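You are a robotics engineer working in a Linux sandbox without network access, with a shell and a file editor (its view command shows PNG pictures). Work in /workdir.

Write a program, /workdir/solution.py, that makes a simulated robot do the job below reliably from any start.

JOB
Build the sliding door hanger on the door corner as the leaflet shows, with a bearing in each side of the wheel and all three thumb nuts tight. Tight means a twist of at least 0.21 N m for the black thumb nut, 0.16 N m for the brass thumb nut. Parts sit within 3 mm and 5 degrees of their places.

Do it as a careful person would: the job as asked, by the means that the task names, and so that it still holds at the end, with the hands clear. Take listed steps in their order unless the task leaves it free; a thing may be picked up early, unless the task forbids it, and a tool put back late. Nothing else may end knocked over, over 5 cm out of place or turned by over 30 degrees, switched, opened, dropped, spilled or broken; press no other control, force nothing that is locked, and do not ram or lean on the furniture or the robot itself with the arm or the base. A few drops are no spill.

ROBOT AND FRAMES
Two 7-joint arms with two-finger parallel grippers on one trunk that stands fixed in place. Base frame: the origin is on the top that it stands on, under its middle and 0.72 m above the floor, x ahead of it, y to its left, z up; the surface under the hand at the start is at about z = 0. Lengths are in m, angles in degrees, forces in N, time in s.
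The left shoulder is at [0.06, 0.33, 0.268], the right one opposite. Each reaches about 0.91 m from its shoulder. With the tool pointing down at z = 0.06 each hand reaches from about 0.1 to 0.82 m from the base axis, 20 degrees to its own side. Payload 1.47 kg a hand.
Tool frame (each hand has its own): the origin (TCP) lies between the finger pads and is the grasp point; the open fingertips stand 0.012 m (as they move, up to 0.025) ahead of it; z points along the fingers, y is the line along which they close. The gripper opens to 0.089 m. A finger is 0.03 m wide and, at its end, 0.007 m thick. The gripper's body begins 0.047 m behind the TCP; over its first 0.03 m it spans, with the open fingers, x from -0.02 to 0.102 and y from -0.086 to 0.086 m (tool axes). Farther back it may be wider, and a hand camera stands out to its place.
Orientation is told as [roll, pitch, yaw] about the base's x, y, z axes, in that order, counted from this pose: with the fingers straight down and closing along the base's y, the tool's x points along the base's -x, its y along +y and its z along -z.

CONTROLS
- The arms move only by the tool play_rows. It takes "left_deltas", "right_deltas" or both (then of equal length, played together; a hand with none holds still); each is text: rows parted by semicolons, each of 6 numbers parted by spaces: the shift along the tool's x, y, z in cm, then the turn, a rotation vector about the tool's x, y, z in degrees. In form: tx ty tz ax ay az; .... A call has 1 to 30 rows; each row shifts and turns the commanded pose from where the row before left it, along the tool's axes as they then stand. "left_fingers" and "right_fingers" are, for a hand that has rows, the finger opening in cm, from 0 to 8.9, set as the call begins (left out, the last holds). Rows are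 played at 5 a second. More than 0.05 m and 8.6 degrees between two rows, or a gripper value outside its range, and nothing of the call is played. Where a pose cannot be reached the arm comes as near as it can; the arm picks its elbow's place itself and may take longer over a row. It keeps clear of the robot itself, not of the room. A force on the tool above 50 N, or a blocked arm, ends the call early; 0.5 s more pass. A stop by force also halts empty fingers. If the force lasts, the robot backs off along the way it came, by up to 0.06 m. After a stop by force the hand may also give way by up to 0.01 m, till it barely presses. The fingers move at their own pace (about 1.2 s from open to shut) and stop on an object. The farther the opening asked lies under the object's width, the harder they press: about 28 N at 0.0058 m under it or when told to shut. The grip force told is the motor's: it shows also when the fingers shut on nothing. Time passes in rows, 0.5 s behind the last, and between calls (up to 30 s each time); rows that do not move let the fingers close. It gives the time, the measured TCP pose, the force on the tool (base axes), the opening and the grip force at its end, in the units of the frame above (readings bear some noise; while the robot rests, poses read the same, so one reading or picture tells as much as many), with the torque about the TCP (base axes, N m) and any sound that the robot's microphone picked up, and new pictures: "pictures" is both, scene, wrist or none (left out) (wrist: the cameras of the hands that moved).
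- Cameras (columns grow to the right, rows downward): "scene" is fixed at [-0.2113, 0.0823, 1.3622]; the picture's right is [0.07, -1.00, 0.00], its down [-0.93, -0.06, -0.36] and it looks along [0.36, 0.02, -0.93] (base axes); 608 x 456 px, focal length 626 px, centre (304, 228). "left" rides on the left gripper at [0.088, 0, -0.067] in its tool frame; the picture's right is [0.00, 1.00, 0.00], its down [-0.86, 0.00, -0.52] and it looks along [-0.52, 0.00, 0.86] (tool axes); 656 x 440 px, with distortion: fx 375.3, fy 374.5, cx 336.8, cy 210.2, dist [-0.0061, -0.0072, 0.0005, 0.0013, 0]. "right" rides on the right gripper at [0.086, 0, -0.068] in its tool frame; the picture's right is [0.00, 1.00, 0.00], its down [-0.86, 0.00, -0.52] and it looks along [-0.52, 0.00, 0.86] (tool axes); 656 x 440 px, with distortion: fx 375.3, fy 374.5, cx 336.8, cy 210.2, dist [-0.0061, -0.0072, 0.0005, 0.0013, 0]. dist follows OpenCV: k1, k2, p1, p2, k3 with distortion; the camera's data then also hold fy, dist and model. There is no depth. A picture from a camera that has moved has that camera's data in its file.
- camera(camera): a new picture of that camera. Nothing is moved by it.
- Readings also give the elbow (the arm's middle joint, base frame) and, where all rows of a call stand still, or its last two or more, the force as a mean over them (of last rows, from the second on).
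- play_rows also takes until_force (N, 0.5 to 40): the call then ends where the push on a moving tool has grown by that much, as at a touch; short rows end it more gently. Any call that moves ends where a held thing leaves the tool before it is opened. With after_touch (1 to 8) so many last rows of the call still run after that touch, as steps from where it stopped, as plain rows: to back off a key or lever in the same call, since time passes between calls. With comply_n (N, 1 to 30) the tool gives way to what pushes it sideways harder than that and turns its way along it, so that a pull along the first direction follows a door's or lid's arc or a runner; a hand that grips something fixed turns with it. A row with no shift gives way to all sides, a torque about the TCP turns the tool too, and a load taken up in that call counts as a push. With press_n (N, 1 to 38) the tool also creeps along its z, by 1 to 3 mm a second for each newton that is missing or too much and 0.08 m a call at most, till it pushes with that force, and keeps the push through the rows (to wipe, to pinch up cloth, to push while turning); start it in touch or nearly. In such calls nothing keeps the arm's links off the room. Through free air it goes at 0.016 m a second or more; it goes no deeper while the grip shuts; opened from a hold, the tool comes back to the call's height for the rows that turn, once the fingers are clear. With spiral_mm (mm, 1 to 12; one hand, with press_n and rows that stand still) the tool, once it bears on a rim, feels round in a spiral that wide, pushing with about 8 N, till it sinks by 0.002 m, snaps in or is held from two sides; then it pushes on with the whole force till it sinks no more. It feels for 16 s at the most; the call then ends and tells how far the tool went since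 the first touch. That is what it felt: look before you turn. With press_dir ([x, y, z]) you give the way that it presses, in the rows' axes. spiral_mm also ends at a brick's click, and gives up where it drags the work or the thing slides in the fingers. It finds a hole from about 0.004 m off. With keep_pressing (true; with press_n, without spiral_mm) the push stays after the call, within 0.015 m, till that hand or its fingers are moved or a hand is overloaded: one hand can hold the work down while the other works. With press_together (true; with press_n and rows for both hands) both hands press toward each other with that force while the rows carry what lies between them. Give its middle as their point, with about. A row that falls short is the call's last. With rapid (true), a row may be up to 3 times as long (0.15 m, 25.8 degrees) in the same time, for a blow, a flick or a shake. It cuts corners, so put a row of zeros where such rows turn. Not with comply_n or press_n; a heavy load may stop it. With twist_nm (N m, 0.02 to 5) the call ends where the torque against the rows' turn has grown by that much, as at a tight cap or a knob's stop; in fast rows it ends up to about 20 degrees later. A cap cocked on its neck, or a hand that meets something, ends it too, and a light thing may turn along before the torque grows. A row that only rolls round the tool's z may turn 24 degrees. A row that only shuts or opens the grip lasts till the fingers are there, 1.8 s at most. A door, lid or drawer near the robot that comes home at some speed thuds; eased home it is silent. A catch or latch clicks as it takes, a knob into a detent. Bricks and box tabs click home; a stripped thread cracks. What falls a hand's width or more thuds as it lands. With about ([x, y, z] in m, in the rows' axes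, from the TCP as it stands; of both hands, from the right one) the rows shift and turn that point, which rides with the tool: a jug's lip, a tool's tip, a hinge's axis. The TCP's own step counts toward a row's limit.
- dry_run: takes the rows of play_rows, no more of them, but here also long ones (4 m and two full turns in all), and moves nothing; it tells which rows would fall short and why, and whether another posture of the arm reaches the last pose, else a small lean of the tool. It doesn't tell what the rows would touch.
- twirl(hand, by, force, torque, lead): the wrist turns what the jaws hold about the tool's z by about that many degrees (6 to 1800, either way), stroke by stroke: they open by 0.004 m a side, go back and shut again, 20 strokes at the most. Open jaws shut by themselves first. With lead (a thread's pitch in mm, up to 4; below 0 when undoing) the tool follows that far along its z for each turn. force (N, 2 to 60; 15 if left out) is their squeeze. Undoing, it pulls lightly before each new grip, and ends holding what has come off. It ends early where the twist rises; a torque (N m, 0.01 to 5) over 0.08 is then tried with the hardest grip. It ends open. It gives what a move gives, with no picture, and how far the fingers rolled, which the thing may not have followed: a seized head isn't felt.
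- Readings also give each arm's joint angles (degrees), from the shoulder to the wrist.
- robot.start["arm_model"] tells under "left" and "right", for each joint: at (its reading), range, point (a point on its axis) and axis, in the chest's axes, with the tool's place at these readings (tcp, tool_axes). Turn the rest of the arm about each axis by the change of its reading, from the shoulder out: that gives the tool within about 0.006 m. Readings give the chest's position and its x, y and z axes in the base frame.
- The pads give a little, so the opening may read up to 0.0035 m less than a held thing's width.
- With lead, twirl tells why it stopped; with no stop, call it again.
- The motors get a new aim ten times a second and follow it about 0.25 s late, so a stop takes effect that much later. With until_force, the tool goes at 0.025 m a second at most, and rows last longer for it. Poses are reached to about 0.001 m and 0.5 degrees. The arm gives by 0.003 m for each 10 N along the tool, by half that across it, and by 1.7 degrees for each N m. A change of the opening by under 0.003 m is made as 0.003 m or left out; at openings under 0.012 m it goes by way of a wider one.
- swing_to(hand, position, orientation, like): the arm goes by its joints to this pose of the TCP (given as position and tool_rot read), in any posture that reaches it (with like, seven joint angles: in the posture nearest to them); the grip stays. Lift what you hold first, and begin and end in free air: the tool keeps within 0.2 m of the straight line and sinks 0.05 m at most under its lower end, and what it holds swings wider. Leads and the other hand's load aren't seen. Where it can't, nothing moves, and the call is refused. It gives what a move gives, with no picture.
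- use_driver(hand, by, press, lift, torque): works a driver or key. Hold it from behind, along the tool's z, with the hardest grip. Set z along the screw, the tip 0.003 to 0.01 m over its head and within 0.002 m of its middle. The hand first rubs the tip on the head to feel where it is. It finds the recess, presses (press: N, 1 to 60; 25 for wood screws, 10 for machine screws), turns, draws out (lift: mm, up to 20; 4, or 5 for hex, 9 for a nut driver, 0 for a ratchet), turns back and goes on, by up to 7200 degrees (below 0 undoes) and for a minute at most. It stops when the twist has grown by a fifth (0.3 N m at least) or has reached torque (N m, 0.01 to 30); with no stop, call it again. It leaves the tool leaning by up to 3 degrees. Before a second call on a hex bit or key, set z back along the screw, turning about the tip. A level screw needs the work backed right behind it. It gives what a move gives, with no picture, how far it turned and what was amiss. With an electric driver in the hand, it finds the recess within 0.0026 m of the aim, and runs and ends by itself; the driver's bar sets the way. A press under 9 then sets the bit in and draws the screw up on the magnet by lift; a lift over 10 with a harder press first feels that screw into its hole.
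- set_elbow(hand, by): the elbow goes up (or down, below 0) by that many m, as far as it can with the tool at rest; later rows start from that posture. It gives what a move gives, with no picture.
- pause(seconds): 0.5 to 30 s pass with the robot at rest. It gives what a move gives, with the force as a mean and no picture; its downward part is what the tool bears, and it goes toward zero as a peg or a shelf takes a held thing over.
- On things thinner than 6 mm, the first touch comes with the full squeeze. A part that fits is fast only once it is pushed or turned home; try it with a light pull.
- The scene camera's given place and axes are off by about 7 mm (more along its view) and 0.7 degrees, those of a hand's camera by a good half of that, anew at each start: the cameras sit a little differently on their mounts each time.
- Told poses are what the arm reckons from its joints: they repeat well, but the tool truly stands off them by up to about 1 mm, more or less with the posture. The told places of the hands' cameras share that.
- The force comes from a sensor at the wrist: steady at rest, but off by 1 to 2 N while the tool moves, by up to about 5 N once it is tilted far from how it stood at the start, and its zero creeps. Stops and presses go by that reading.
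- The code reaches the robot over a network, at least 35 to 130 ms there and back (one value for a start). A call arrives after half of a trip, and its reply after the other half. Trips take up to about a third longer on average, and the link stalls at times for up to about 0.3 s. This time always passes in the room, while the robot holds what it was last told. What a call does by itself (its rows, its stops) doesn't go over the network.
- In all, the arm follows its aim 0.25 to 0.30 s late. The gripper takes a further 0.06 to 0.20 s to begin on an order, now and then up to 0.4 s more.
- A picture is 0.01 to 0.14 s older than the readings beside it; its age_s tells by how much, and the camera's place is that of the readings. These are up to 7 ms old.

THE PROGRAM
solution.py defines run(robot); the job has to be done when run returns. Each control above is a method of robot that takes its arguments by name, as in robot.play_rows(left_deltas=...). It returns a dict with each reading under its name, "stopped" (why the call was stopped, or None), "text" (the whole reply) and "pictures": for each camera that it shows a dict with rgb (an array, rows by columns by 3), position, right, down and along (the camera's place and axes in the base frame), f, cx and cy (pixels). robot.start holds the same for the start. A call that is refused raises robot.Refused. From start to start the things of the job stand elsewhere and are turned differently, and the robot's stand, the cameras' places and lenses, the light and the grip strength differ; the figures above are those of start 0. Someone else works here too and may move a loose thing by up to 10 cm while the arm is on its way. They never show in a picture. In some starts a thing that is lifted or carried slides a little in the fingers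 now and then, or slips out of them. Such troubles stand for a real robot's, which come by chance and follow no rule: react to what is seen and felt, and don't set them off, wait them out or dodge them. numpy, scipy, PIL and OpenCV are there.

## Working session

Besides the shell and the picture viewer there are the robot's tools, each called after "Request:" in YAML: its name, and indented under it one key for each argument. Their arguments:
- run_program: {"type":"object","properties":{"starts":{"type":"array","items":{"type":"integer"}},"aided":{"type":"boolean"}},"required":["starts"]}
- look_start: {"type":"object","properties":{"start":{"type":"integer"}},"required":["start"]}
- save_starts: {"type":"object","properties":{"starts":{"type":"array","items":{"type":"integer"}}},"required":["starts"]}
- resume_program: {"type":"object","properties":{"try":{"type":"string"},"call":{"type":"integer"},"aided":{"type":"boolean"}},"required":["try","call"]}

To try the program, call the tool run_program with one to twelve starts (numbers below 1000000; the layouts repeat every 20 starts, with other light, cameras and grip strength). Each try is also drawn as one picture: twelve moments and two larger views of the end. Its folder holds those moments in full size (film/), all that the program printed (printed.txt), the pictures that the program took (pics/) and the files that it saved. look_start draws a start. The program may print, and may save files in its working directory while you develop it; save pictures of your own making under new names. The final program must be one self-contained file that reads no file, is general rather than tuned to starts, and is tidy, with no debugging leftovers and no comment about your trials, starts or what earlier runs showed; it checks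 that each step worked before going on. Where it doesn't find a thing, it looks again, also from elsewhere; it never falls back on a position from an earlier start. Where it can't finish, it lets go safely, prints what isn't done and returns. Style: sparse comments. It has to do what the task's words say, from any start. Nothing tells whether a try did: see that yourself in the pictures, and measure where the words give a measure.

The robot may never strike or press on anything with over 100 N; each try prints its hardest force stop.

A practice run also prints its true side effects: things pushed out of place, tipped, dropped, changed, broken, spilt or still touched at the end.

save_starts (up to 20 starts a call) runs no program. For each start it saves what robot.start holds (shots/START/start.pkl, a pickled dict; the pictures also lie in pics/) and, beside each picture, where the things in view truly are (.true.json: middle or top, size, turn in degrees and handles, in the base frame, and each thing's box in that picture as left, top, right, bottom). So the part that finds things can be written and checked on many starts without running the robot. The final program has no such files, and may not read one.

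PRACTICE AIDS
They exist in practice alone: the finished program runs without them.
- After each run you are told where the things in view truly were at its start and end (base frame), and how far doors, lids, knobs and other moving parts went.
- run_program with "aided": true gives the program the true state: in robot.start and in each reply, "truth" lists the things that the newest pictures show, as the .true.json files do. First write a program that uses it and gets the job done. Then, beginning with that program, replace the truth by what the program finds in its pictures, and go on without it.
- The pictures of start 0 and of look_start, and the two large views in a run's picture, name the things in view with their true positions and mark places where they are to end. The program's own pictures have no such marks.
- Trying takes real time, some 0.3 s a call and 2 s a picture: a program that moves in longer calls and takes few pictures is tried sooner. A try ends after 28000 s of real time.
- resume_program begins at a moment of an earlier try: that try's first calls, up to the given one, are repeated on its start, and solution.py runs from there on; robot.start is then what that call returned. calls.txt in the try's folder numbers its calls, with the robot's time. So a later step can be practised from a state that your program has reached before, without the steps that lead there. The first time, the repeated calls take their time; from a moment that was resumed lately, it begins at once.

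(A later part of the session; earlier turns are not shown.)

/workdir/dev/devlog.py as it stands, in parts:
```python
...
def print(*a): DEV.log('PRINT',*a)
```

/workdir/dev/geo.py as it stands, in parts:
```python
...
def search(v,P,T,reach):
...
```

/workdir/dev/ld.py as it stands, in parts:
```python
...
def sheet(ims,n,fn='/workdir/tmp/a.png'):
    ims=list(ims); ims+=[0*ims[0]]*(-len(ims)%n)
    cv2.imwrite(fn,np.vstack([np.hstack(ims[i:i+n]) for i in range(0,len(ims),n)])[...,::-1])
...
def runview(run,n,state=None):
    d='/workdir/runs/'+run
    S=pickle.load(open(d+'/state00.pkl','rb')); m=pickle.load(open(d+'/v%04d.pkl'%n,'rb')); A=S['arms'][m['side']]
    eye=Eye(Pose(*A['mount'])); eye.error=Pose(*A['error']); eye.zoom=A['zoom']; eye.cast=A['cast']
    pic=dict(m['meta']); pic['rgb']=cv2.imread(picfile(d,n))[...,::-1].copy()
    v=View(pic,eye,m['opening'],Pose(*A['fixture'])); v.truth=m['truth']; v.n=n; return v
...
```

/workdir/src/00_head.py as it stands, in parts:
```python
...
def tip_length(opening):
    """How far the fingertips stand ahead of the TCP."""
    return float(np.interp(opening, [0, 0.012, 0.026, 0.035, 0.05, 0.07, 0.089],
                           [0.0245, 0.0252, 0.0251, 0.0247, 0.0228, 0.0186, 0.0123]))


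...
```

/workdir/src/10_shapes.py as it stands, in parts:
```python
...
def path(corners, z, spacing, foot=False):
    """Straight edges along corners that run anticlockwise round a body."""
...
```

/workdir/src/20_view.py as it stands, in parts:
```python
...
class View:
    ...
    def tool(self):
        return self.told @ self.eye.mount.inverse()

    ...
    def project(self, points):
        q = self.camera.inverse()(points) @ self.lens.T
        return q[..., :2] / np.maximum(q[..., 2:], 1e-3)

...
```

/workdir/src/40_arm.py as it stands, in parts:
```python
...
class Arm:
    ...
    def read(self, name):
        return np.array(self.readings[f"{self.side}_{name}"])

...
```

View /workdir/runs/043_start327/film.png

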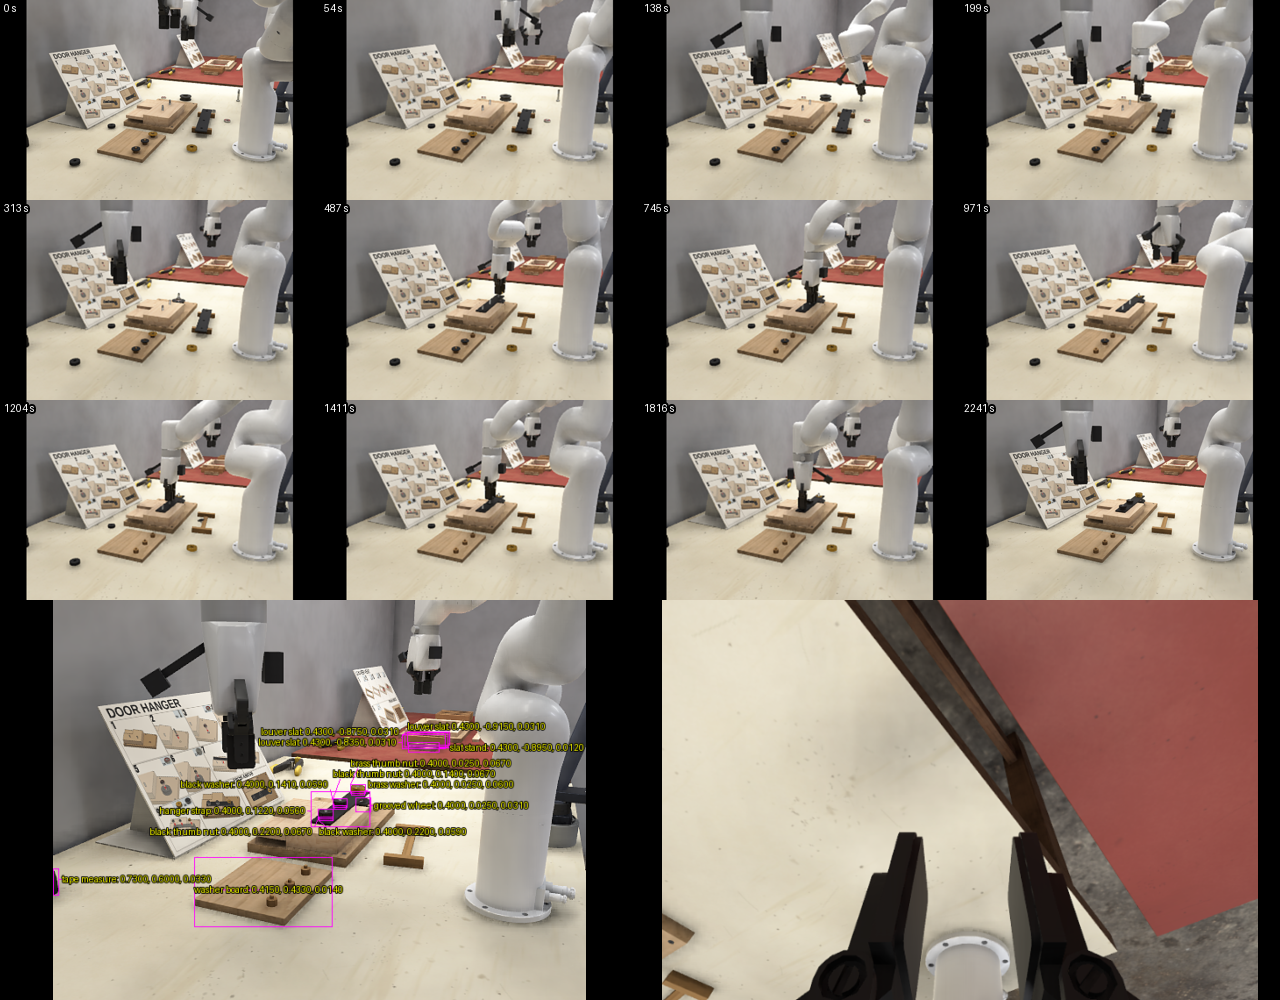

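```bash
cd /workdir; cat runs/043_start320/pics/395_left.json; echo; sed -n 60,100p runs/043_start320/calls.txt | tr '\n' '|'; ls runs/043_start320/pics | grep png | tr '\n' ' '
```

```text
{"position": [0.4855, 0.0176, 0.1839], "right": [-0.0842, -0.9965, -0.004], "down": [-0.8558, 0.0702, 0.5125], "along": [-0.5104, 0.0466, -0.8587], "f": 375.3, "cx": 336.8, "cy": 210.2, "fy": 374.5, "dist": [-0.0061, -0.0072, 0.0005, 0.0013, 0], "model": "radial", "age_s": 0.03}
60 103.8 s swing_to|61 110.5 s play_rows|62 111.5 s play_rows|63 111.6 s camera|64 113.2 s play_rows|65 113.3 s camera|66 114.9 s play_rows|67 114.9 s camera|68 116.5 s play_rows|69 116.6 s camera|70 117.5 s dry_run|71 123.5 s play_rows|72 123.6 s camera|73 124.8 s play_rows|74 124.9 s camera|75 126.8 s play_rows|76 132.2 s play_rows|77 133.8 s play_rows|78 136.0 s play_rows|79 136.0 s camera|80 137.3 s play_rows|81 138.2 s dry_run|82 140.2 s play_rows|83 143.9 s play_rows|84 145.1 s play_rows|85 147.1 s play_rows|86 148.1 s dry_run|87 150.3 s play_rows|88 150.4 s camera|89 151.7 s play_rows|90 151.7 s camera|91 153.6 s play_rows|92 159.2 s play_rows|93 161.3 s play_rows|94 163.5 s play_rows|95 163.6 s camera|96 166.3 s play_rows|97 166.4 s camera|98 169.4 s play_rows|99 171.8 s play_rows|100 173.3 s play_rows|000_left.png 000_right.png 000_scene.png 001_right.png 002_left.png 008_right.png 010_right.png 013_right.png 015_right.png 017_right.png 020_right.png 022_right.png 024_right.png 027_right.png 029_right.png 031_right.png 036_left.png 039_left.png 041_left.png 043_left.png 046_left.png 048_left.png 050_left.png 053_left.png 055_left.png 058_left.png 060_left.png 063_left.png 065_left.png 067_left.png 070_left.png 077_right.png 079_right.png 081_right.png 084_right.png 088_right.png 090_right.png 096_right.png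 107_right.png 109_right.png 115_right.png 117_right.png 128_right.png 131_right.png 134_right.png 139_right.png 142_right.png 150_right.png 154_right.png 156_right.png 162_right.png 164_right.png 174_right.png 178_right.png 180_right.png 186_right.png 188_right.png 196_right.png 199_right.png 201_right.png 204_right.png 207_right.png 209_right.png 212_right.png 214_right.png 220_right.png 222_right.png 230_right.png 235_left.png 237_left.png 243_left.png 245_left.png 255_left.png 258_left.png 260_left.png 265_left.png 268_left.png 274_left.png 277_left.png 279_left.png 285_left.png 287_left.png 302_left.png 305_left.png 307_left.png 312_left.png 314_left.png 322_left.png 325_left.png 327_left.png 332_left.png 335_left.png 353_left.png 356_left.png 358_left.png 363_left.png 366_left.png 383_left.png 386_left.png 388_left.png 393_left.png 395_left.png 412_left.png 
```

```bash
cd /workdir; cat > tmp/ver.py <<'EOF'
import sys,glob,json,os,cv2,numpy as np
AX={320:(.4,.025),321:(.4,-.075),322:(.3,.025),323:(.4,-.075),324:(.4,-.075),325:(.4,-.175),326:(.35,-.125),327:(.4,.025),328:(.4,-.075),329:(.35,-.125),330:(.35,-.225),331:(.35,-.075)}
rows=[]
for s,ax in AX.items():
    d='runs/043_start%d/pics'%s; G=[]; last=None
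    for f in sorted(glob.glob(d+'/*.json'),key=lambda f:int(os.path.basename(f).split('_')[0])):
        if 'scene' in f or 'true' in f: continue
        m=json.load(open(f)); R=np.array([m['right'],m['down'],m['along']]).T; c=np.array(m['position'])
        tx=-0.86*R[:,1]-0.52*R[:,2]; tz=-0.52*R[:,1]+0.86*R[:,2]; t=c-0.087*tx+0.0675*tz
        k=[i for i,y in enumerate((0,.115,.195)) if np.hypot(t[0]-ax[0],t[1]-ax[1]-y)<0.016 and 0.1<t[2]<0.2]
        k=k[0] if k else None
        if k is not None:
            if k==last: G.pop()
            G.append((f,m,R,c,k))
        last=k
    ims=[]
    for f,m,R,c,k in G:
        p=np.array([ax[0],ax[1]+(0,.115,.195)[k],0.045 if len(ims)<5 else 0.062]); q=R.T@(p-c); u=np.array([m['f']*q[0]/q[2]+m['cx'],m['fy']*q[1]/q[2]+m['cy']])
        z=128/(0.075*375/np.linalg.norm(p-c)); im=cv2.warpAffine(cv2.imread(f[:-4]+'png'),np.array([[z,0,64-z*u[0]],[0,z,64-z*u[1]]]),(128,128),flags=cv2.INTER_AREA)
        im=((im/255)**0.7*255).astype(np.uint8); cv2.putText(im,'%d:%s'%(s,os.path.basename(f)[:-10]),(2,12),0,0.4,(0,0,255),1); ims.append(im)
    print(s,len(ims)); ims=(ims+[0*ims[0]]*15)[:15]; rows.append(np.hstack(ims))
cv2.imwrite('tmp/a.png',np.vstack(rows))
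EOF
python tmp/ver.py | tr '\n' ';'
```

```text
320 12;321 11;322 11;323 11;324 11;325 11;326 11;327 14;328 11;329 11;330 12;331 11;
```

View /workdir/tmp/a.png

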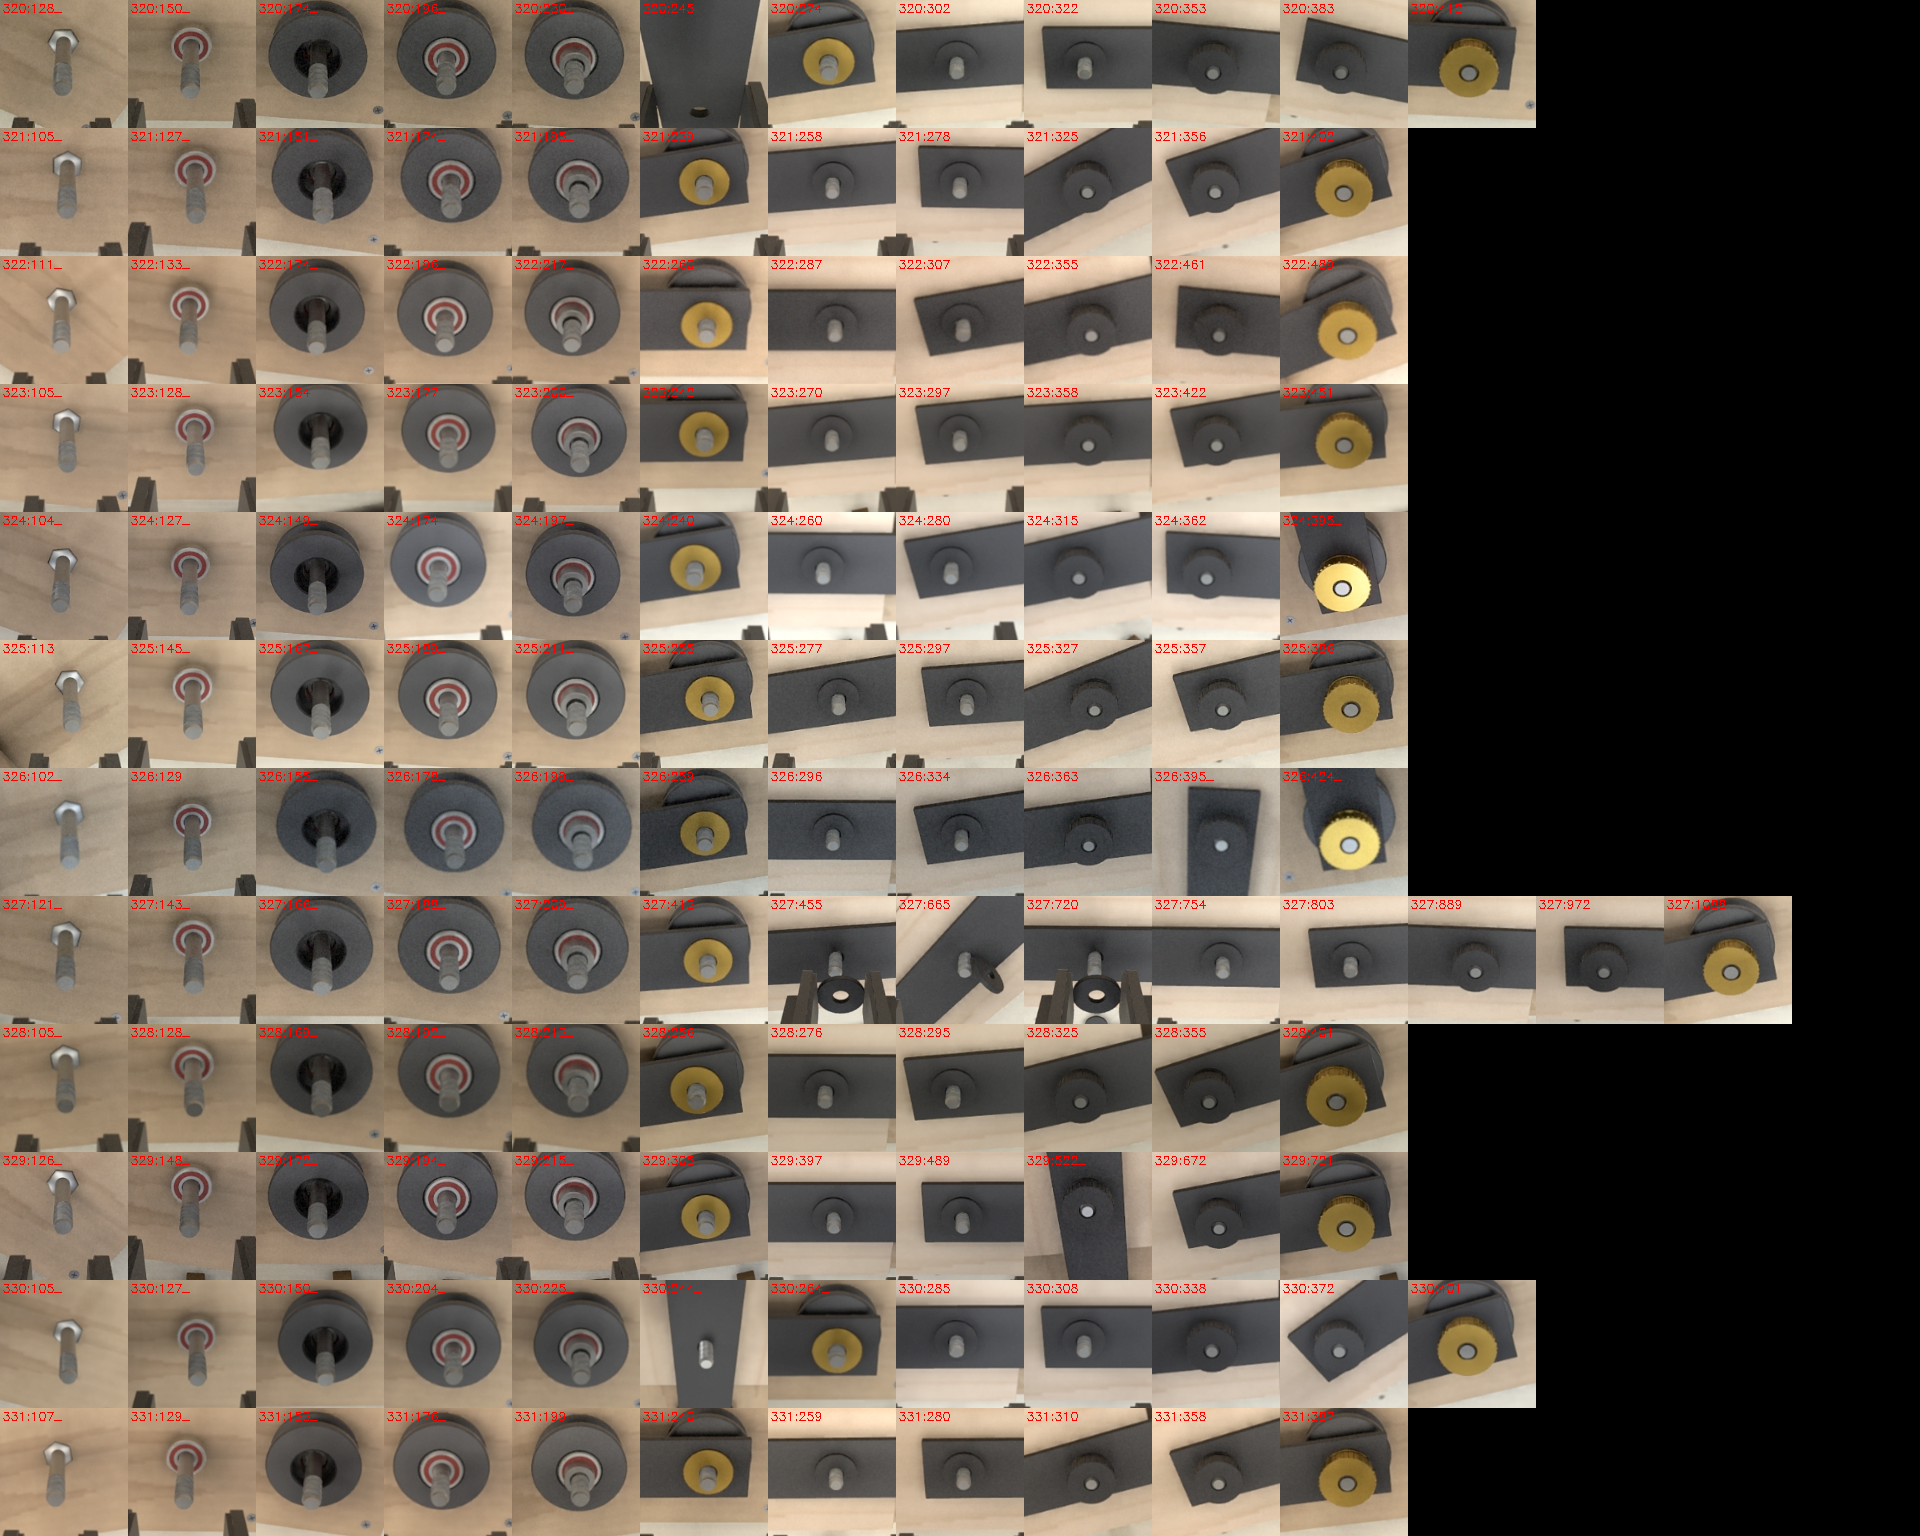

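```bash
cd /workdir; cat > tmp/seq.py <<'EOF'
import sys,glob,json,os,cv2,numpy as np
d='runs/%s/pics'%sys.argv[1]; a,b=int(sys.argv[2]),int(sys.argv[3]); step=int(sys.argv[4]) if len(sys.argv)>4 else 1; ims=[]
F=[f for f in sorted(glob.glob(d+'/*.json'),key=lambda f:int(os.path.basename(f).split('_')[0])) if a<=int(os.path.basename(f).split('_')[0])<=b]
for f in F[::step]:
    m=json.load(open(f)); R=np.array([m['right'],m['down'],m['along']]).T; c=np.array(m['position'])
    tx=-0.86*R[:,1]-0.52*R[:,2]; tz=-0.52*R[:,1]+0.86*R[:,2]; t=c-0.087*tx+0.0675*tz
    im=cv2.resize(cv2.imread(f[:-4]+'png'),(320,214),interpolation=cv2.INTER_AREA)
    cv2.putText(im,'%s %.3f %.3f %.3f l%d'%(os.path.basename(f)[:5],*t,np.degrees(np.arccos(min(1,-tz[2]/np.linalg.norm(tz))))),(2,12),0,0.45,(0,0,255),1); ims.append(im)
print(len(F)); ims=ims[:42]; ims+=[0*ims[0]]*(-len(ims)%6)
cv2.imwrite('tmp/a.png',np.vstack([np.hstack(ims[i:i+6]) for i in range(0,len(ims),6)]))
EOF
python tmp/seq.py 043_start327 413 560; awk '{printf "%s:%s ", $2, substr($4,1,4)}' runs/043_start327/calls.txt | cut -c1-10 >/dev/null; ls runs/043_start327/pics | grep png | sort -n | awk -F_ '$1>205' | sed 's/.png//; s/_left/l/; s/_right/r/' | tr '\n' ' '
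```

```text
25
209r 215l 217l 222l 225l 231l 237l 239l 241l 243l 247l 249l 254l 256l 294l 333l 372l 413l 416l 418l 423l 425l 455l 488l 493l 498l 509l 511l 515l 517l 519l 525l 527l 529l 536l 538l 540l 546l 548l 550l 556l 559l 561l 567l 569l 571l 577l 579l 581l 585l 587l 592l 594l 624l 659l 661l 663l 665l 667l 669l 671l 674l 677l 680l 683l 686l 689l 692l 703l 705l 707l 710l 712l 718l 720l 748l 754l 757l 759l 766l 775l 777l 783l 785l 803l 807l 809l 814l 816l 845l 889l 892l 894l 899l 901l 930l 972l 975l 977l 982l 992l 994l 999l 1001l 1038l 1088l 
```

View /workdir/tmp/a.png

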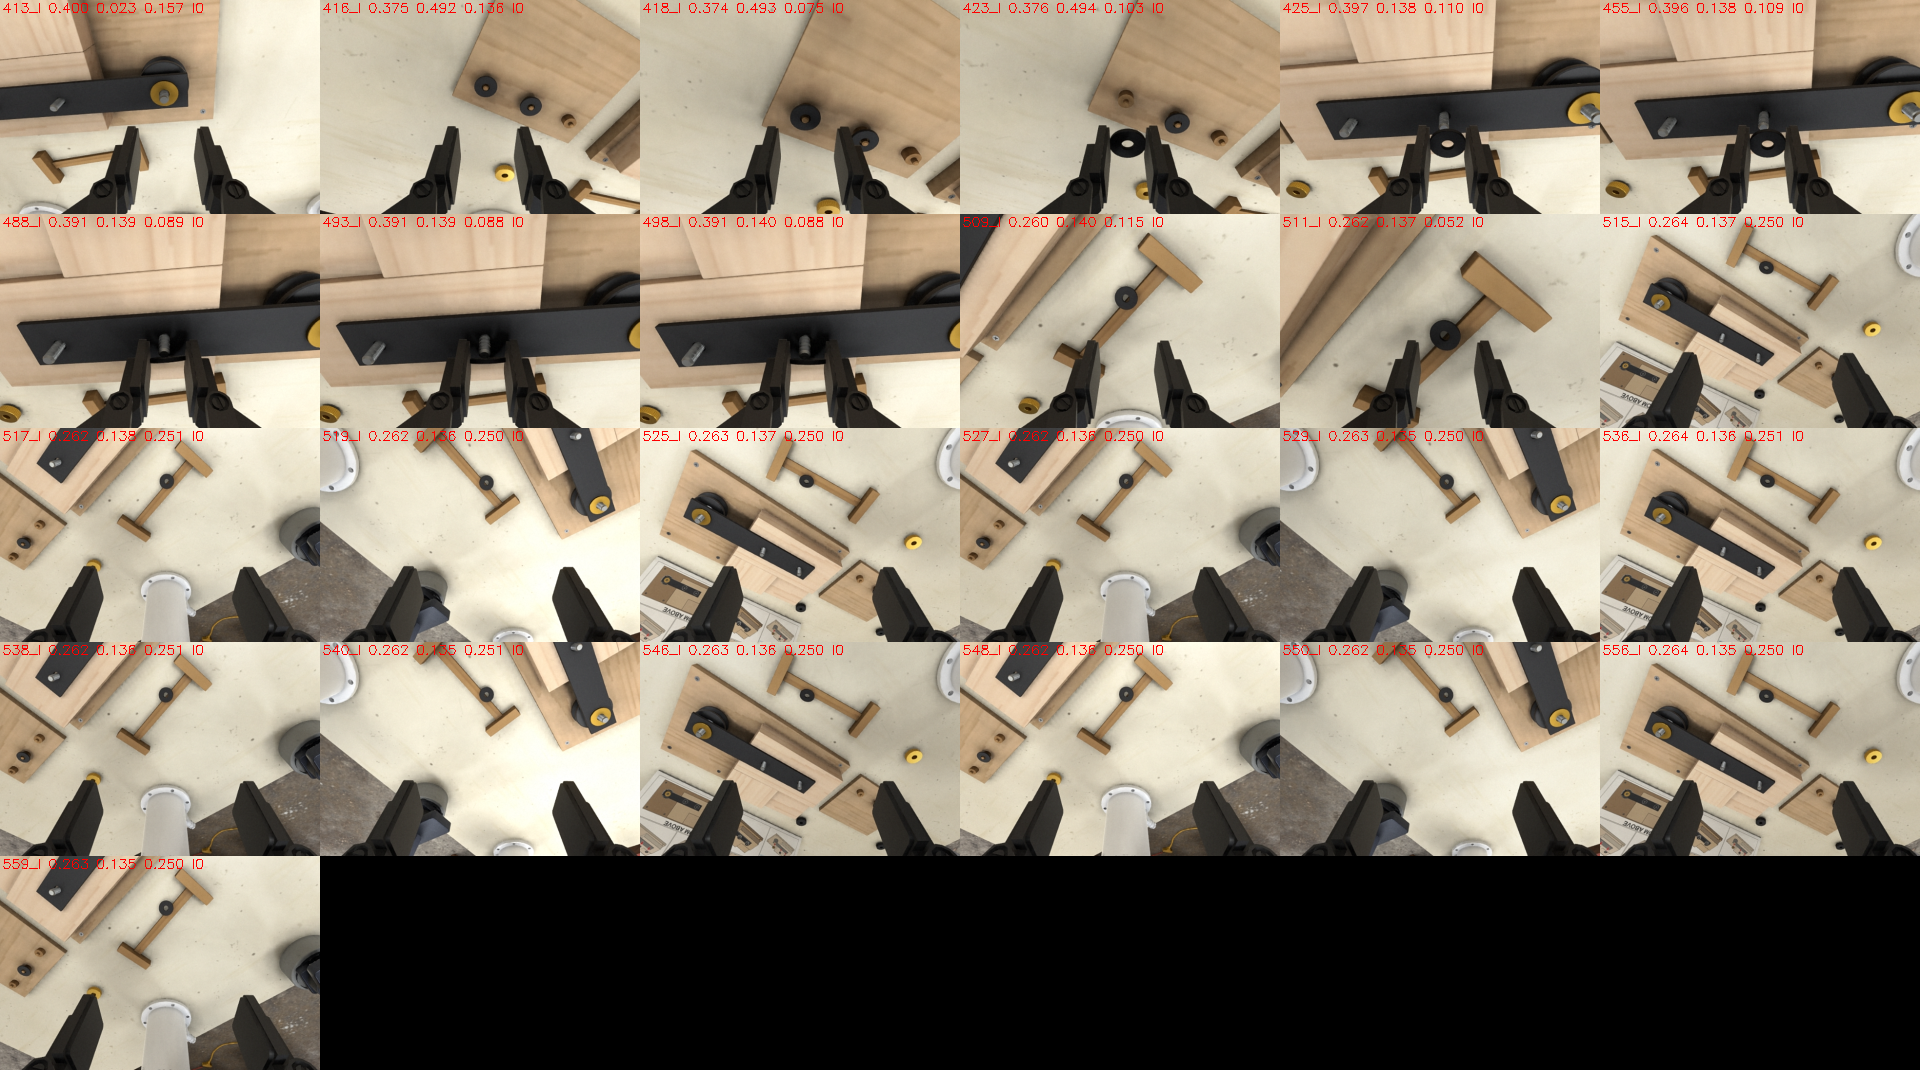

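```bash
cd /workdir; cat > tmp/pk.py <<'EOF'
import glob,re,numpy as np,pickle
PECKS = sorted(((0.0007 * (i + j % 2 / 2), 0.0006 * j, 0.0) for i in range(-6, 6) for j in range(-2, 3)),key=lambda offset: np.hypot(offset[0], 2.1 * offset[1]))[:36]
print([(k,round(p[0]*1e3,1),round(p[1]*1e3,1)) for k,p in enumerate(PECKS)])
for d in sorted(glob.glob('runs/03[4-9]_*')+glob.glob('runs/04[0-2]_*')):
    try: L=open(d+'/log.txt').read().split('\n')
    except: continue
    R={'l':[],'r':[]}; side=None
    for l in L:
        w=l.split()
        if len(w)>3 and w[2]=='cmd': side=w[3]
        m=re.search(r'entry (.*) (\d+) under (\S+) off',l)
        if m and m[1]!='axle bolt' and float(m[3])<-0.003: R[side].append(int(m[2]))
    if max(R['l']+R['r']+[0])>2: print(d[5:],R)
EOF
python tmp/pk.py; grep -n "def in_hand" -A24 src/30_find.py; cat dev/off.py | head -40
```

```text
[(0, 0.0, 0.0), (1, -0.7, 0.0), (2, 0.7, 0.0), (3, -0.3, -0.6), (4, -0.3, 0.6), (5, 0.3, -0.6), (6, 0.3, 0.6), (7, -1.4, 0.0), (8, 1.4, 0.0), (9, -1.1, -0.6), (10, -1.1, 0.6), (11, 1.1, -0.6), (12, 1.1, 0.6), (13, -2.1, 0.0), (14, 2.1, 0.0), (15, -1.8, -0.6), (16, -1.8, 0.6), (17, 1.8, -0.6), (18, 1.8, 0.6), (19, 0.0, -1.2), (20, 0.0, 1.2), (21, -0.7, -1.2), (22, -0.7, 1.2), (23, 0.7, -1.2), (24, 0.7, 1.2), (25, -2.4, -0.6), (26, -2.4, 0.6), (27, 2.4, -0.6), (28, 2.4, 0.6), (29, -2.8, 0.0), (30, 2.8, 0.0), (31, -1.4, -1.2), (32, -1.4, 1.2), (33, 1.4, -1.2), (34, 1.4, 1.2), (35, -2.1, -1.2)]
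034_start194 {'l': [0, 0, 8, 11, 0], 'r': [0, 0, 0, 0, 0, 0]}
038_start225 {'l': [0, 0, 0, 2, 0], 'r': [0, 0, 0, 8]}
038_start226 {'l': [0, 2, 2, 5], 'r': [0, 0, 0, 0, 0, 0]}
040_start260 {'l': [0, 0, 8, 2, 2, 2, 2], 'r': [0, 0, 0, 0]}
042_start272 {'l': [0, 0, 0, 0, 14, 0, 1, 0], 'r': [1, 0, 0]}
042_start273 {'l': [0, 2, 0, 0, 0], 'r': [0, 0, 0, 0, 0, 6]}
042_start279 {'l': [0, 2, 8, 2, 8, 0], 'r': [0, 0, 0, 0, 0]}
254:def in_hand(view, held):
255-    """The held part's pose in the tool's frame; it may have sunk along the pads or turned between them."""
256-    kind, tool = held.kind, view.tool
257-    pose, roll = tool @ held.pose, 0.05 if kind is BOLT else 0.001
258-
259-    def refit(guess, across, along, turned):
260-        return settle([view], kind, guess, [across, 0.0001, along, 0, turned, roll], (3, 2.5, 2, 1.5), tool.axes)
261-    sunk = scan([view], kind.edges, pose, -UP * np.arange(0, 0.02, 0.0003)[:, None])[1]
262-    seen = refit(pose, 0.0005, 0.0001, 0.002)
263-    for other in (refit(sunk, 0.0002, 0.001, 0.002), refit(pose, 0.001, 0.0005, 0.1)):
264-        if other.score > 1.25 * seen.score + 0.05:
265-            seen = other
266-    return Part(kind, tool.inverse() @ seen.pose, seen.score)
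267-
268-
269-def on_post(view, kind, expected):
270-    """The part at its place, scored by its outer rims alone, since the post would pass for its bore."""
271-    pose, rims = fit([view], kind.edges, expected, [0.0005, 0.0005, 0.002, 0, 0, 0], (5, 3, 2, 1.5)), kind.edges
272-    if kind not in (BOLT, STRAP):
273-        rims = rims[np.hypot(rims[:, 0], rims[:, 1]) > 0.7 * kind.radius]
274-    face = pose(ring(0.0092 if kind is BEARING else 0.0075, kind.height / 2)[:, :3])
275-    red = view.sample(view.colour("red"), view.project(face)).mean() / 255
276-    coloured = {BEARING: red > 0.3, SPACER: red < 0.05}.get(kind, True)  # the spacer hides the bearing's red seal
277-    return Part(kind, pose, coloured * support([view], rims, pose)[0])
278-
# offline job for planning checks
import sys,glob,pickle,time
class _N:
    def __getattr__(s,k): return lambda *a,**kw:None
DEV=_N()
exec(open('/workdir/dev/ld.py').read())
exec(''.join(open(f).read() for f in sorted(glob.glob('/workdir/src/[45]*.py'))))
def offjob(run,n):
    S=pickle.load(open('/workdir/runs/%s/state%02d.pkl'%(run,n),'rb'))
    job=Job.__new__(Job); job.arms=[]; R={}
    for side in SHOULDER:
        a=Arm.__new__(Arm); a.side=side; a.sign=1 if side=='left' else -1; a.bias=np.zeros(3); a.readings=R; a.fell_short=False
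        a.fixture=Pose(*S['arms'][side]['fixture']); R[side+'_position']=[0.35,0.3*a.sign,0.25]; R[side+'_tool_rot']=[0,0,180]; R[side+'_opening']=0.089
        job.arms.append(a)
    job.arm=job.arms[0]; job.fixture,job.leaflet=Pose(*S['fixture']),Pose(*S['leaflet'])
    shape=Map().xy.shape[:2]; job.wood=np.unpackbits(S['wood'])[:shape[0]*shape[1]].reshape(shape).astype(bool)
    job.loose=[Part(KN[n],Pose(*p),s) for n,p,s in S['loose']]; job.done=list(STEPS[:S['done']]); job.missed=[]; job.tried=[]; job.undone=[]; job.bumps=[]; job.held=job.last_place=None
    return job
def restock(job,run,n):
    ns,near,tk,done=pickle.load(open('/workdir/runs/%s/k%04d.pkl'%(run,n),'rb'))
    job.take_stock([runview(run,k) for k in ns],near,tk and KN[tk])
def showterrain(T,at,half=0.15,fn='/workdir/tmp/a.png'):
    i,j=T.cells(np.array(at)); h=int(half/0.002); im=T.heights[max(0,i-h):i+h,max(0,j-h):j+h][::-1,::-1]
    cv2.imwrite(fn,cv2.resize(cv2.applyColorMap((np.clip(im/0.08,0,1)**0.6*255).astype(np.uint8),cv2.COLORMAP_TURBO),None,fx=4,fy=4,interpolation=cv2.INTER_NEAREST))
```

```bash
cd /workdir; cat > tmp/fg.py <<'EOF'
exec(open('/workdir/dev/ld.py').read())
ims=[]
for a in sys.argv[1:]:
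    run,n=a.split(':'); v=runview(run,int(n)); o=v.opening; tip=tip_length(o)
    for side in (-1,1):
        c=v.project(v.tool([0.008,side*(o/2+0.004),tip-0.004])); size=380; k=size/90; M=np.array([[k,0,size/2-k*c[0]],[0,k,size/2-k*c[1]]])
        im=cv2.warpAffine(np.clip(v.image,0,255)/255,M,(size,size),flags=cv2.INTER_CUBIC); im=(np.clip(im,0,1)**0.5*255).astype(np.uint8)
        P=[(x,side*(o/2+y),tip-z) for x in (0.015,-0.015) for y in (0,0.007) for z in (0,0.005,0.01)]+[(x,side*o/2,tip) for x in (-0.01,-0.005,0,0.005,0.01)]
        for q in v.project(v.tool(P))@M[:,:2].T+M[:,2]: cv2.circle(im,(int(q[0]*16),int(q[1]*16)),24,(255,0,0),-1,cv2.LINE_AA,4)
        cv2.putText(im,'%s %.4f'%(a[-10:],o),(3,14),0,0.45,(0,0,255),1); ims.append(im)
sheet(ims,4)
EOF
grep -E "^(5[0-9]|6[0-9]) " runs/042_start279/log.txt | cut -c1-100 | head -20; ls runs/042_start279 | grep "^v" | head -32 | tr '\n' ' '; python tmp/fg.py 042_start278:216 042_start278:211 042_start278:66 042_start278:58 042_start278:99 042_start278:94
```

```text
50 64 stock [('spacer', [0.367, -0.185, 0.005], 0, 0.78), ('bearing', [0.29, -0.392, 0.004], 0, 0.76
51 91  cmd l play_rows {'left_deltas': 14, 'left_fingers': 8.9} [0.3995 -0.0060 0.1603] [0.1, 0.0, -
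53 93  cmd l play_rows {'left_deltas': 5} [0.3989 -0.0068 0.1603] [0.4, 0.0, 175.1] F [-0.2, 0.2, -0
55 95  cmd l play_rows {'left_deltas': 5} [0.3991 -0.0068 0.1605] [0.6, -0.2, 95.1] F [-0.2, 0.3, -0
57 96  cmd l play_rows {'left_deltas': 5} [0.3992 -0.0068 0.1602] [0.6, -0.1, 15.2] F [-0.1, 0.1, -0
59 103  cmd l play_rows {'left_deltas': 29} [0.3860 0.5597 0.2505] [0.1, 0.2, -144.9] F [-0.3, 0.1, 
60 105  cmd l swing_to {'position': 1, 'orientation': 1, 'like': 1} [0.3870 0.5598 0.2497] [0.1, -0.
61 112  cmd r play_rows {'right_deltas': 30, 'right_fingers': 8.9} [0.3972 -0.0045 0.1621] [0.0, 0.5
63 114  cmd r play_rows {'right_deltas': 5} [0.3972 -0.0046 0.1621] [0.3, 0.6, -96.0] F [0.3, -0.3, 
65 115  cmd r play_rows {'right_deltas': 5} [0.3969 -0.0048 0.1618] [0.4, 0.5, -175.8] F [-0.1, 0.0,
67 117  cmd r play_rows {'right_deltas': 5} [0.3968 -0.0047 0.1617] [0.4, 0.5, 103.8] F [-0.1, -0.6,
68 117 survey right fixture [0.4002 -0.0747 0.0000] 0.17 eye [0.0025 -0.0007 -0.0051] zoom 0.0007 bi
68 117 survey left fixture [0.3994 -0.0743 0.0000] 0.08 eye [0.0011 0.0005 -0.0036] zoom 0.0050 bias
68 117 leaflet [0.6196 0.0562 0.0000] 0.5581
68 117 DONE 0 None real 257
69 117 dry right [0.3375 -0.3385 0.1131] [0.0000 0.0000 181.8] every row is in reach
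69 117 grasp axle bolt [0.3375 -0.3385 0.0314] right 180 0 0.0000 0.0240 cost 7.5 [0, 0]
v0006.pkl v0008.pkl v0010.pkl v0012.pkl v0014.pkl v0016.pkl v0018.pkl v0020.pkl v0022.pkl v0024.pkl v0026.pkl v0030.pkl v0032.pkl v0034.pkl v0036.pkl v0038.pkl v0040.pkl v0042.pkl v0044.pkl v0046.pkl v0048.pkl v0050.pkl v0052.pkl v0054.pkl v0056.pkl v0058.pkl v0062.pkl v0064.pkl v0066.pkl v0068.pkl v0071.pkl v0073.pkl Traceback (most recent call last):
  File "/workdir/tmp/fg.py", line 4, in <module>
    run,n=a.split(':'); v=runview(run,int(n)); o=v.opening; tip=tip_length(o)
                          ~~~~~~~^^^^^^^^^^^^
  File "<string>", line 52, in runview
FileNotFoundError: [Errno 2] No such file or directory: '/workdir/runs/042_start278/v0066.pkl'
```

View /workdir/tmp/a.png

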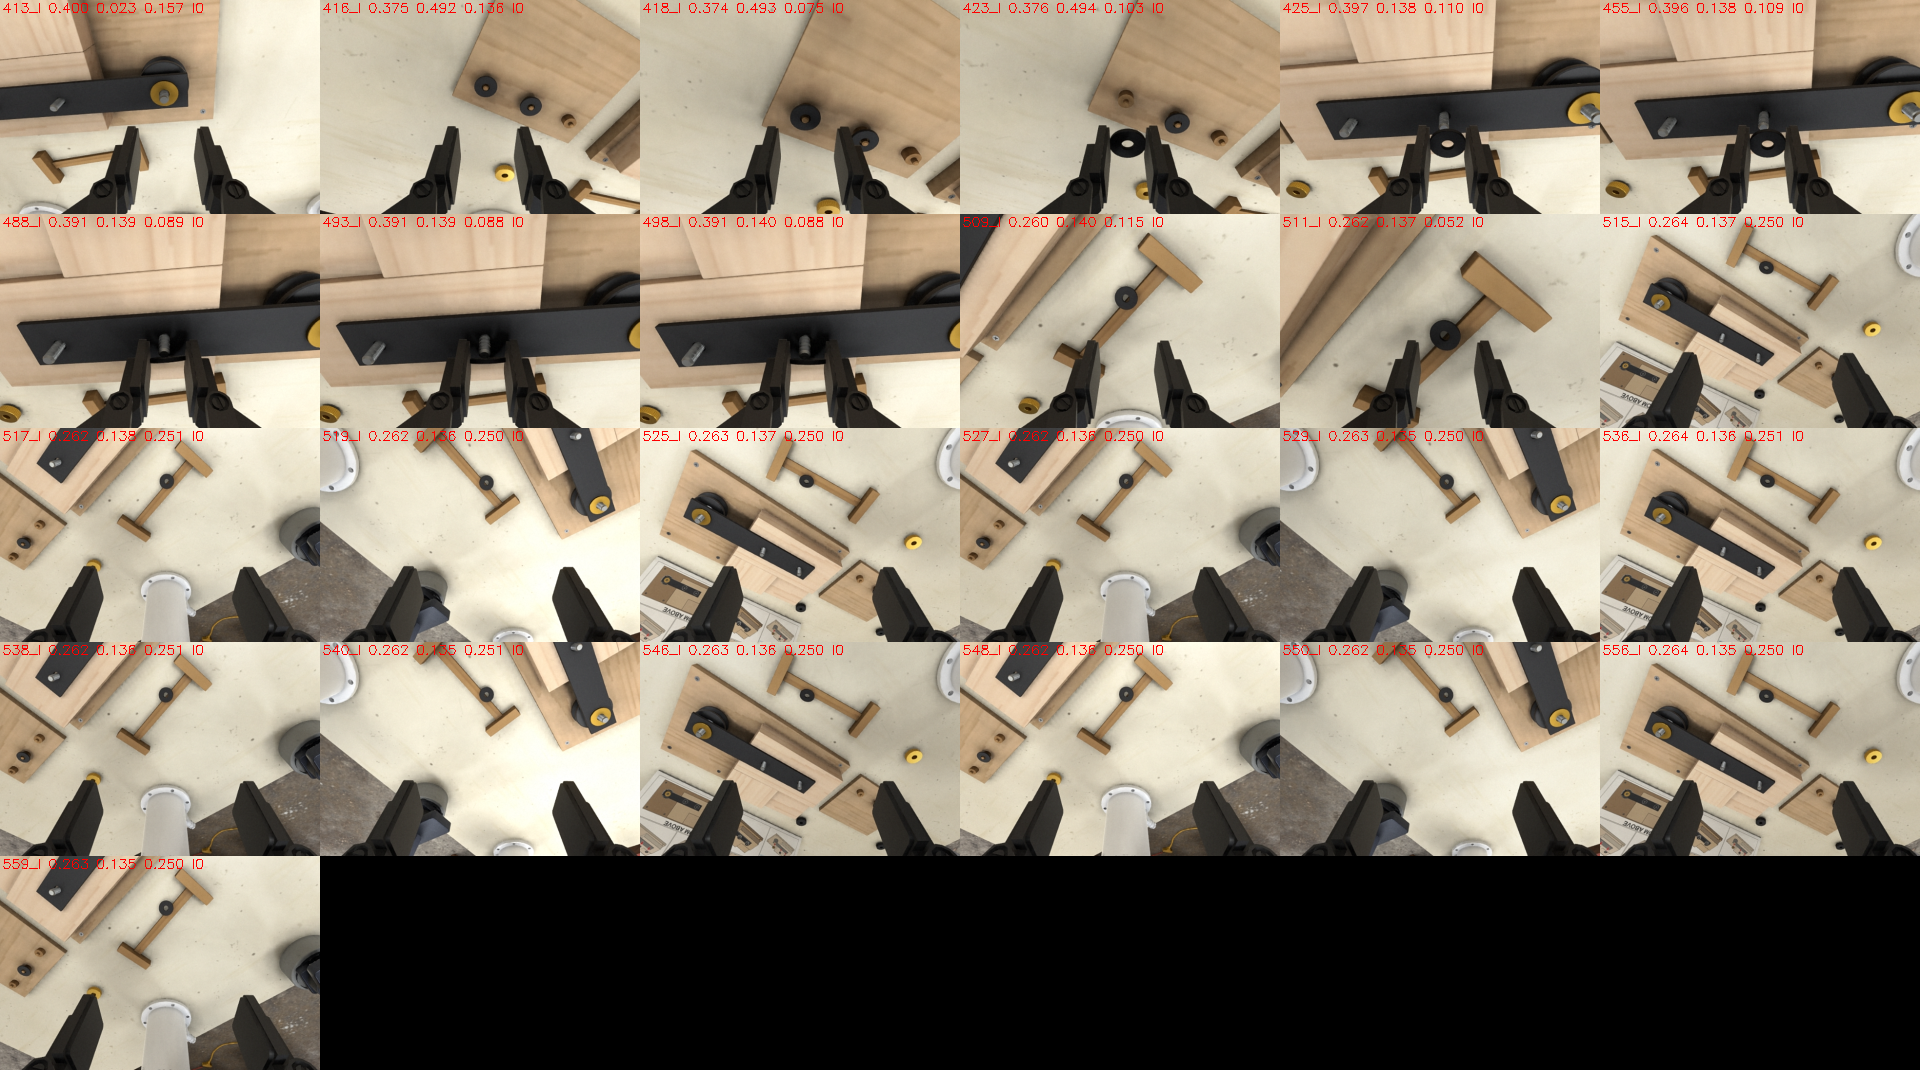

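```bash
cd /workdir; python tmp/fg.py 042_start278:216 042_start278:57 042_start278:99 042_start278:67
```

```text
Traceback (most recent call last):
  File "/workdir/tmp/fg.py", line 4, in <module>
    run,n=a.split(':'); v=runview(run,int(n)); o=v.opening; tip=tip_length(o)
                          ~~~~~~~^^^^^^^^^^^^
  File "<string>", line 52, in runview
FileNotFoundError: [Errno 2] No such file or directory: '/workdir/runs/042_start278/v0057.pkl'
```

View /workdir/tmp/a.png

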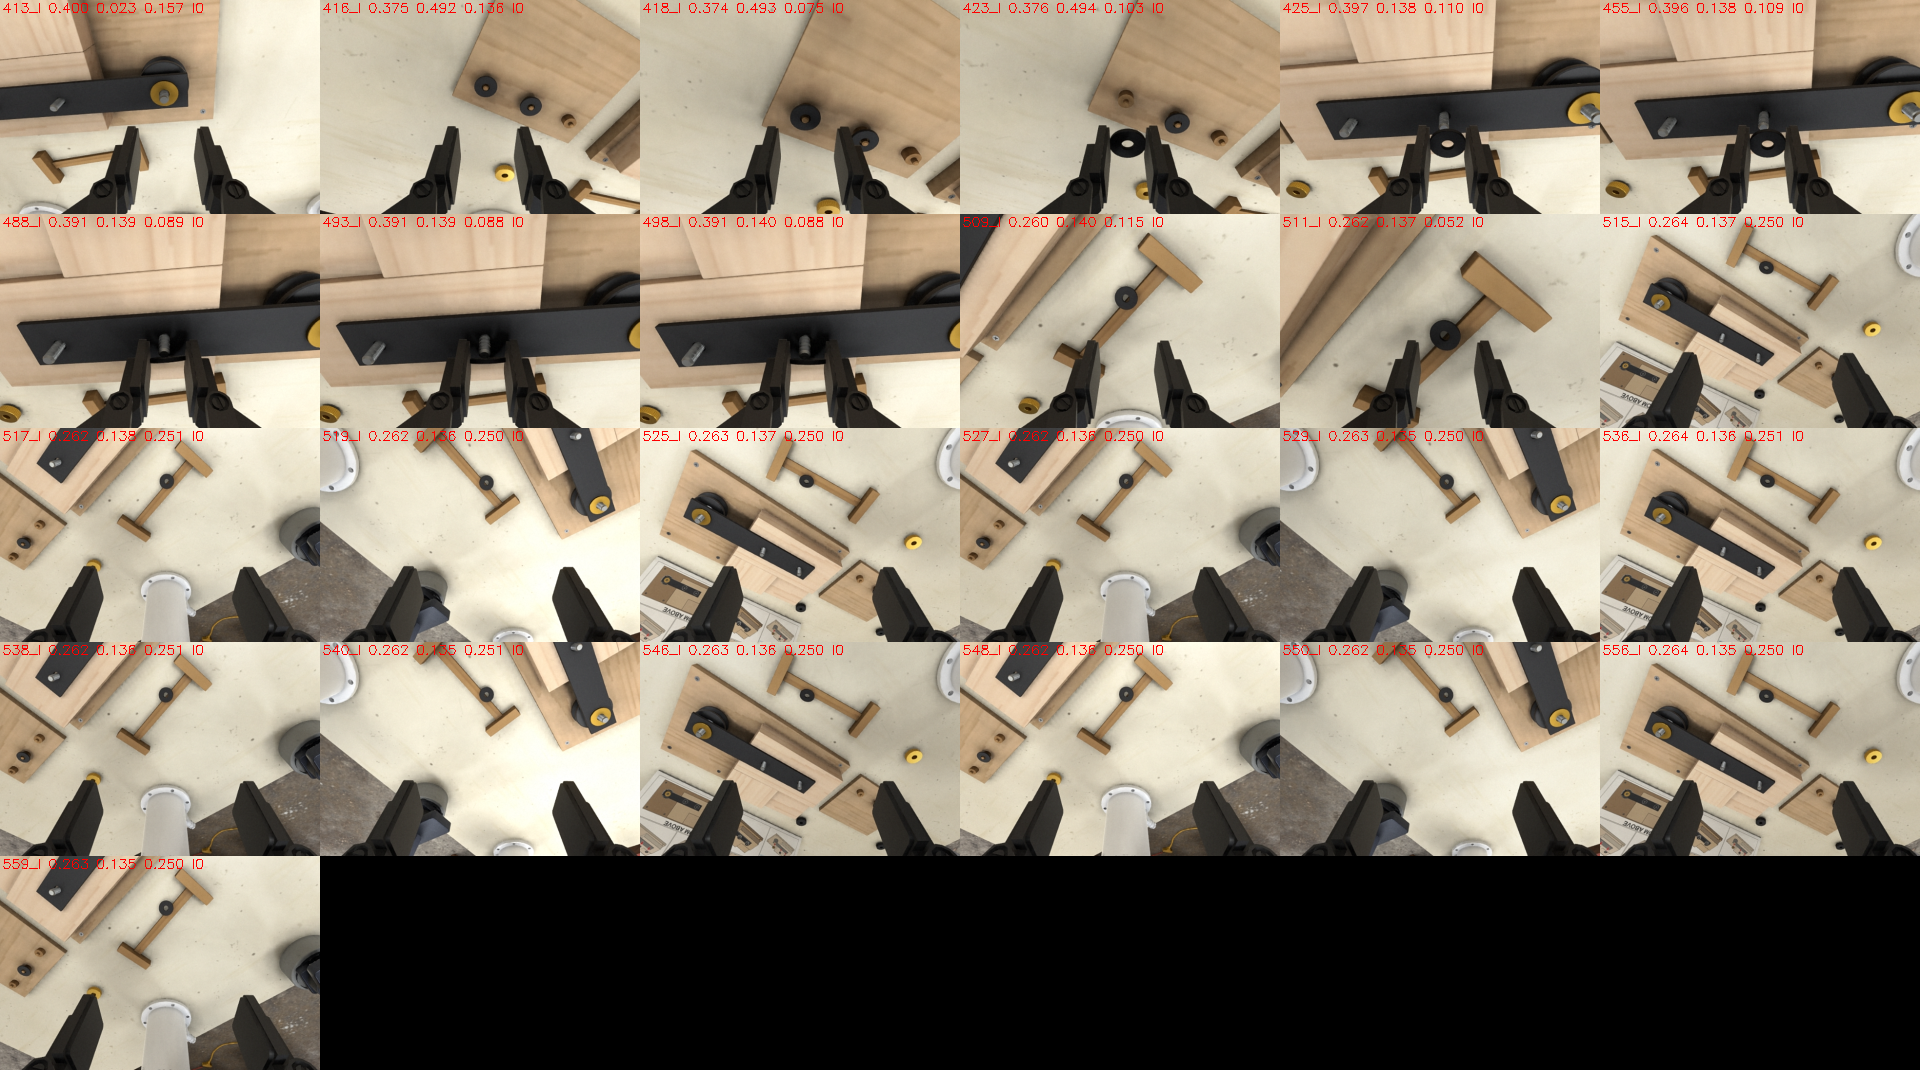

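```bash
cd /workdir; python tmp/fg.py 042_start279:58 042_start279:68 042_start278:216 042_start278:99 && echo ok
```

```text
ok
```

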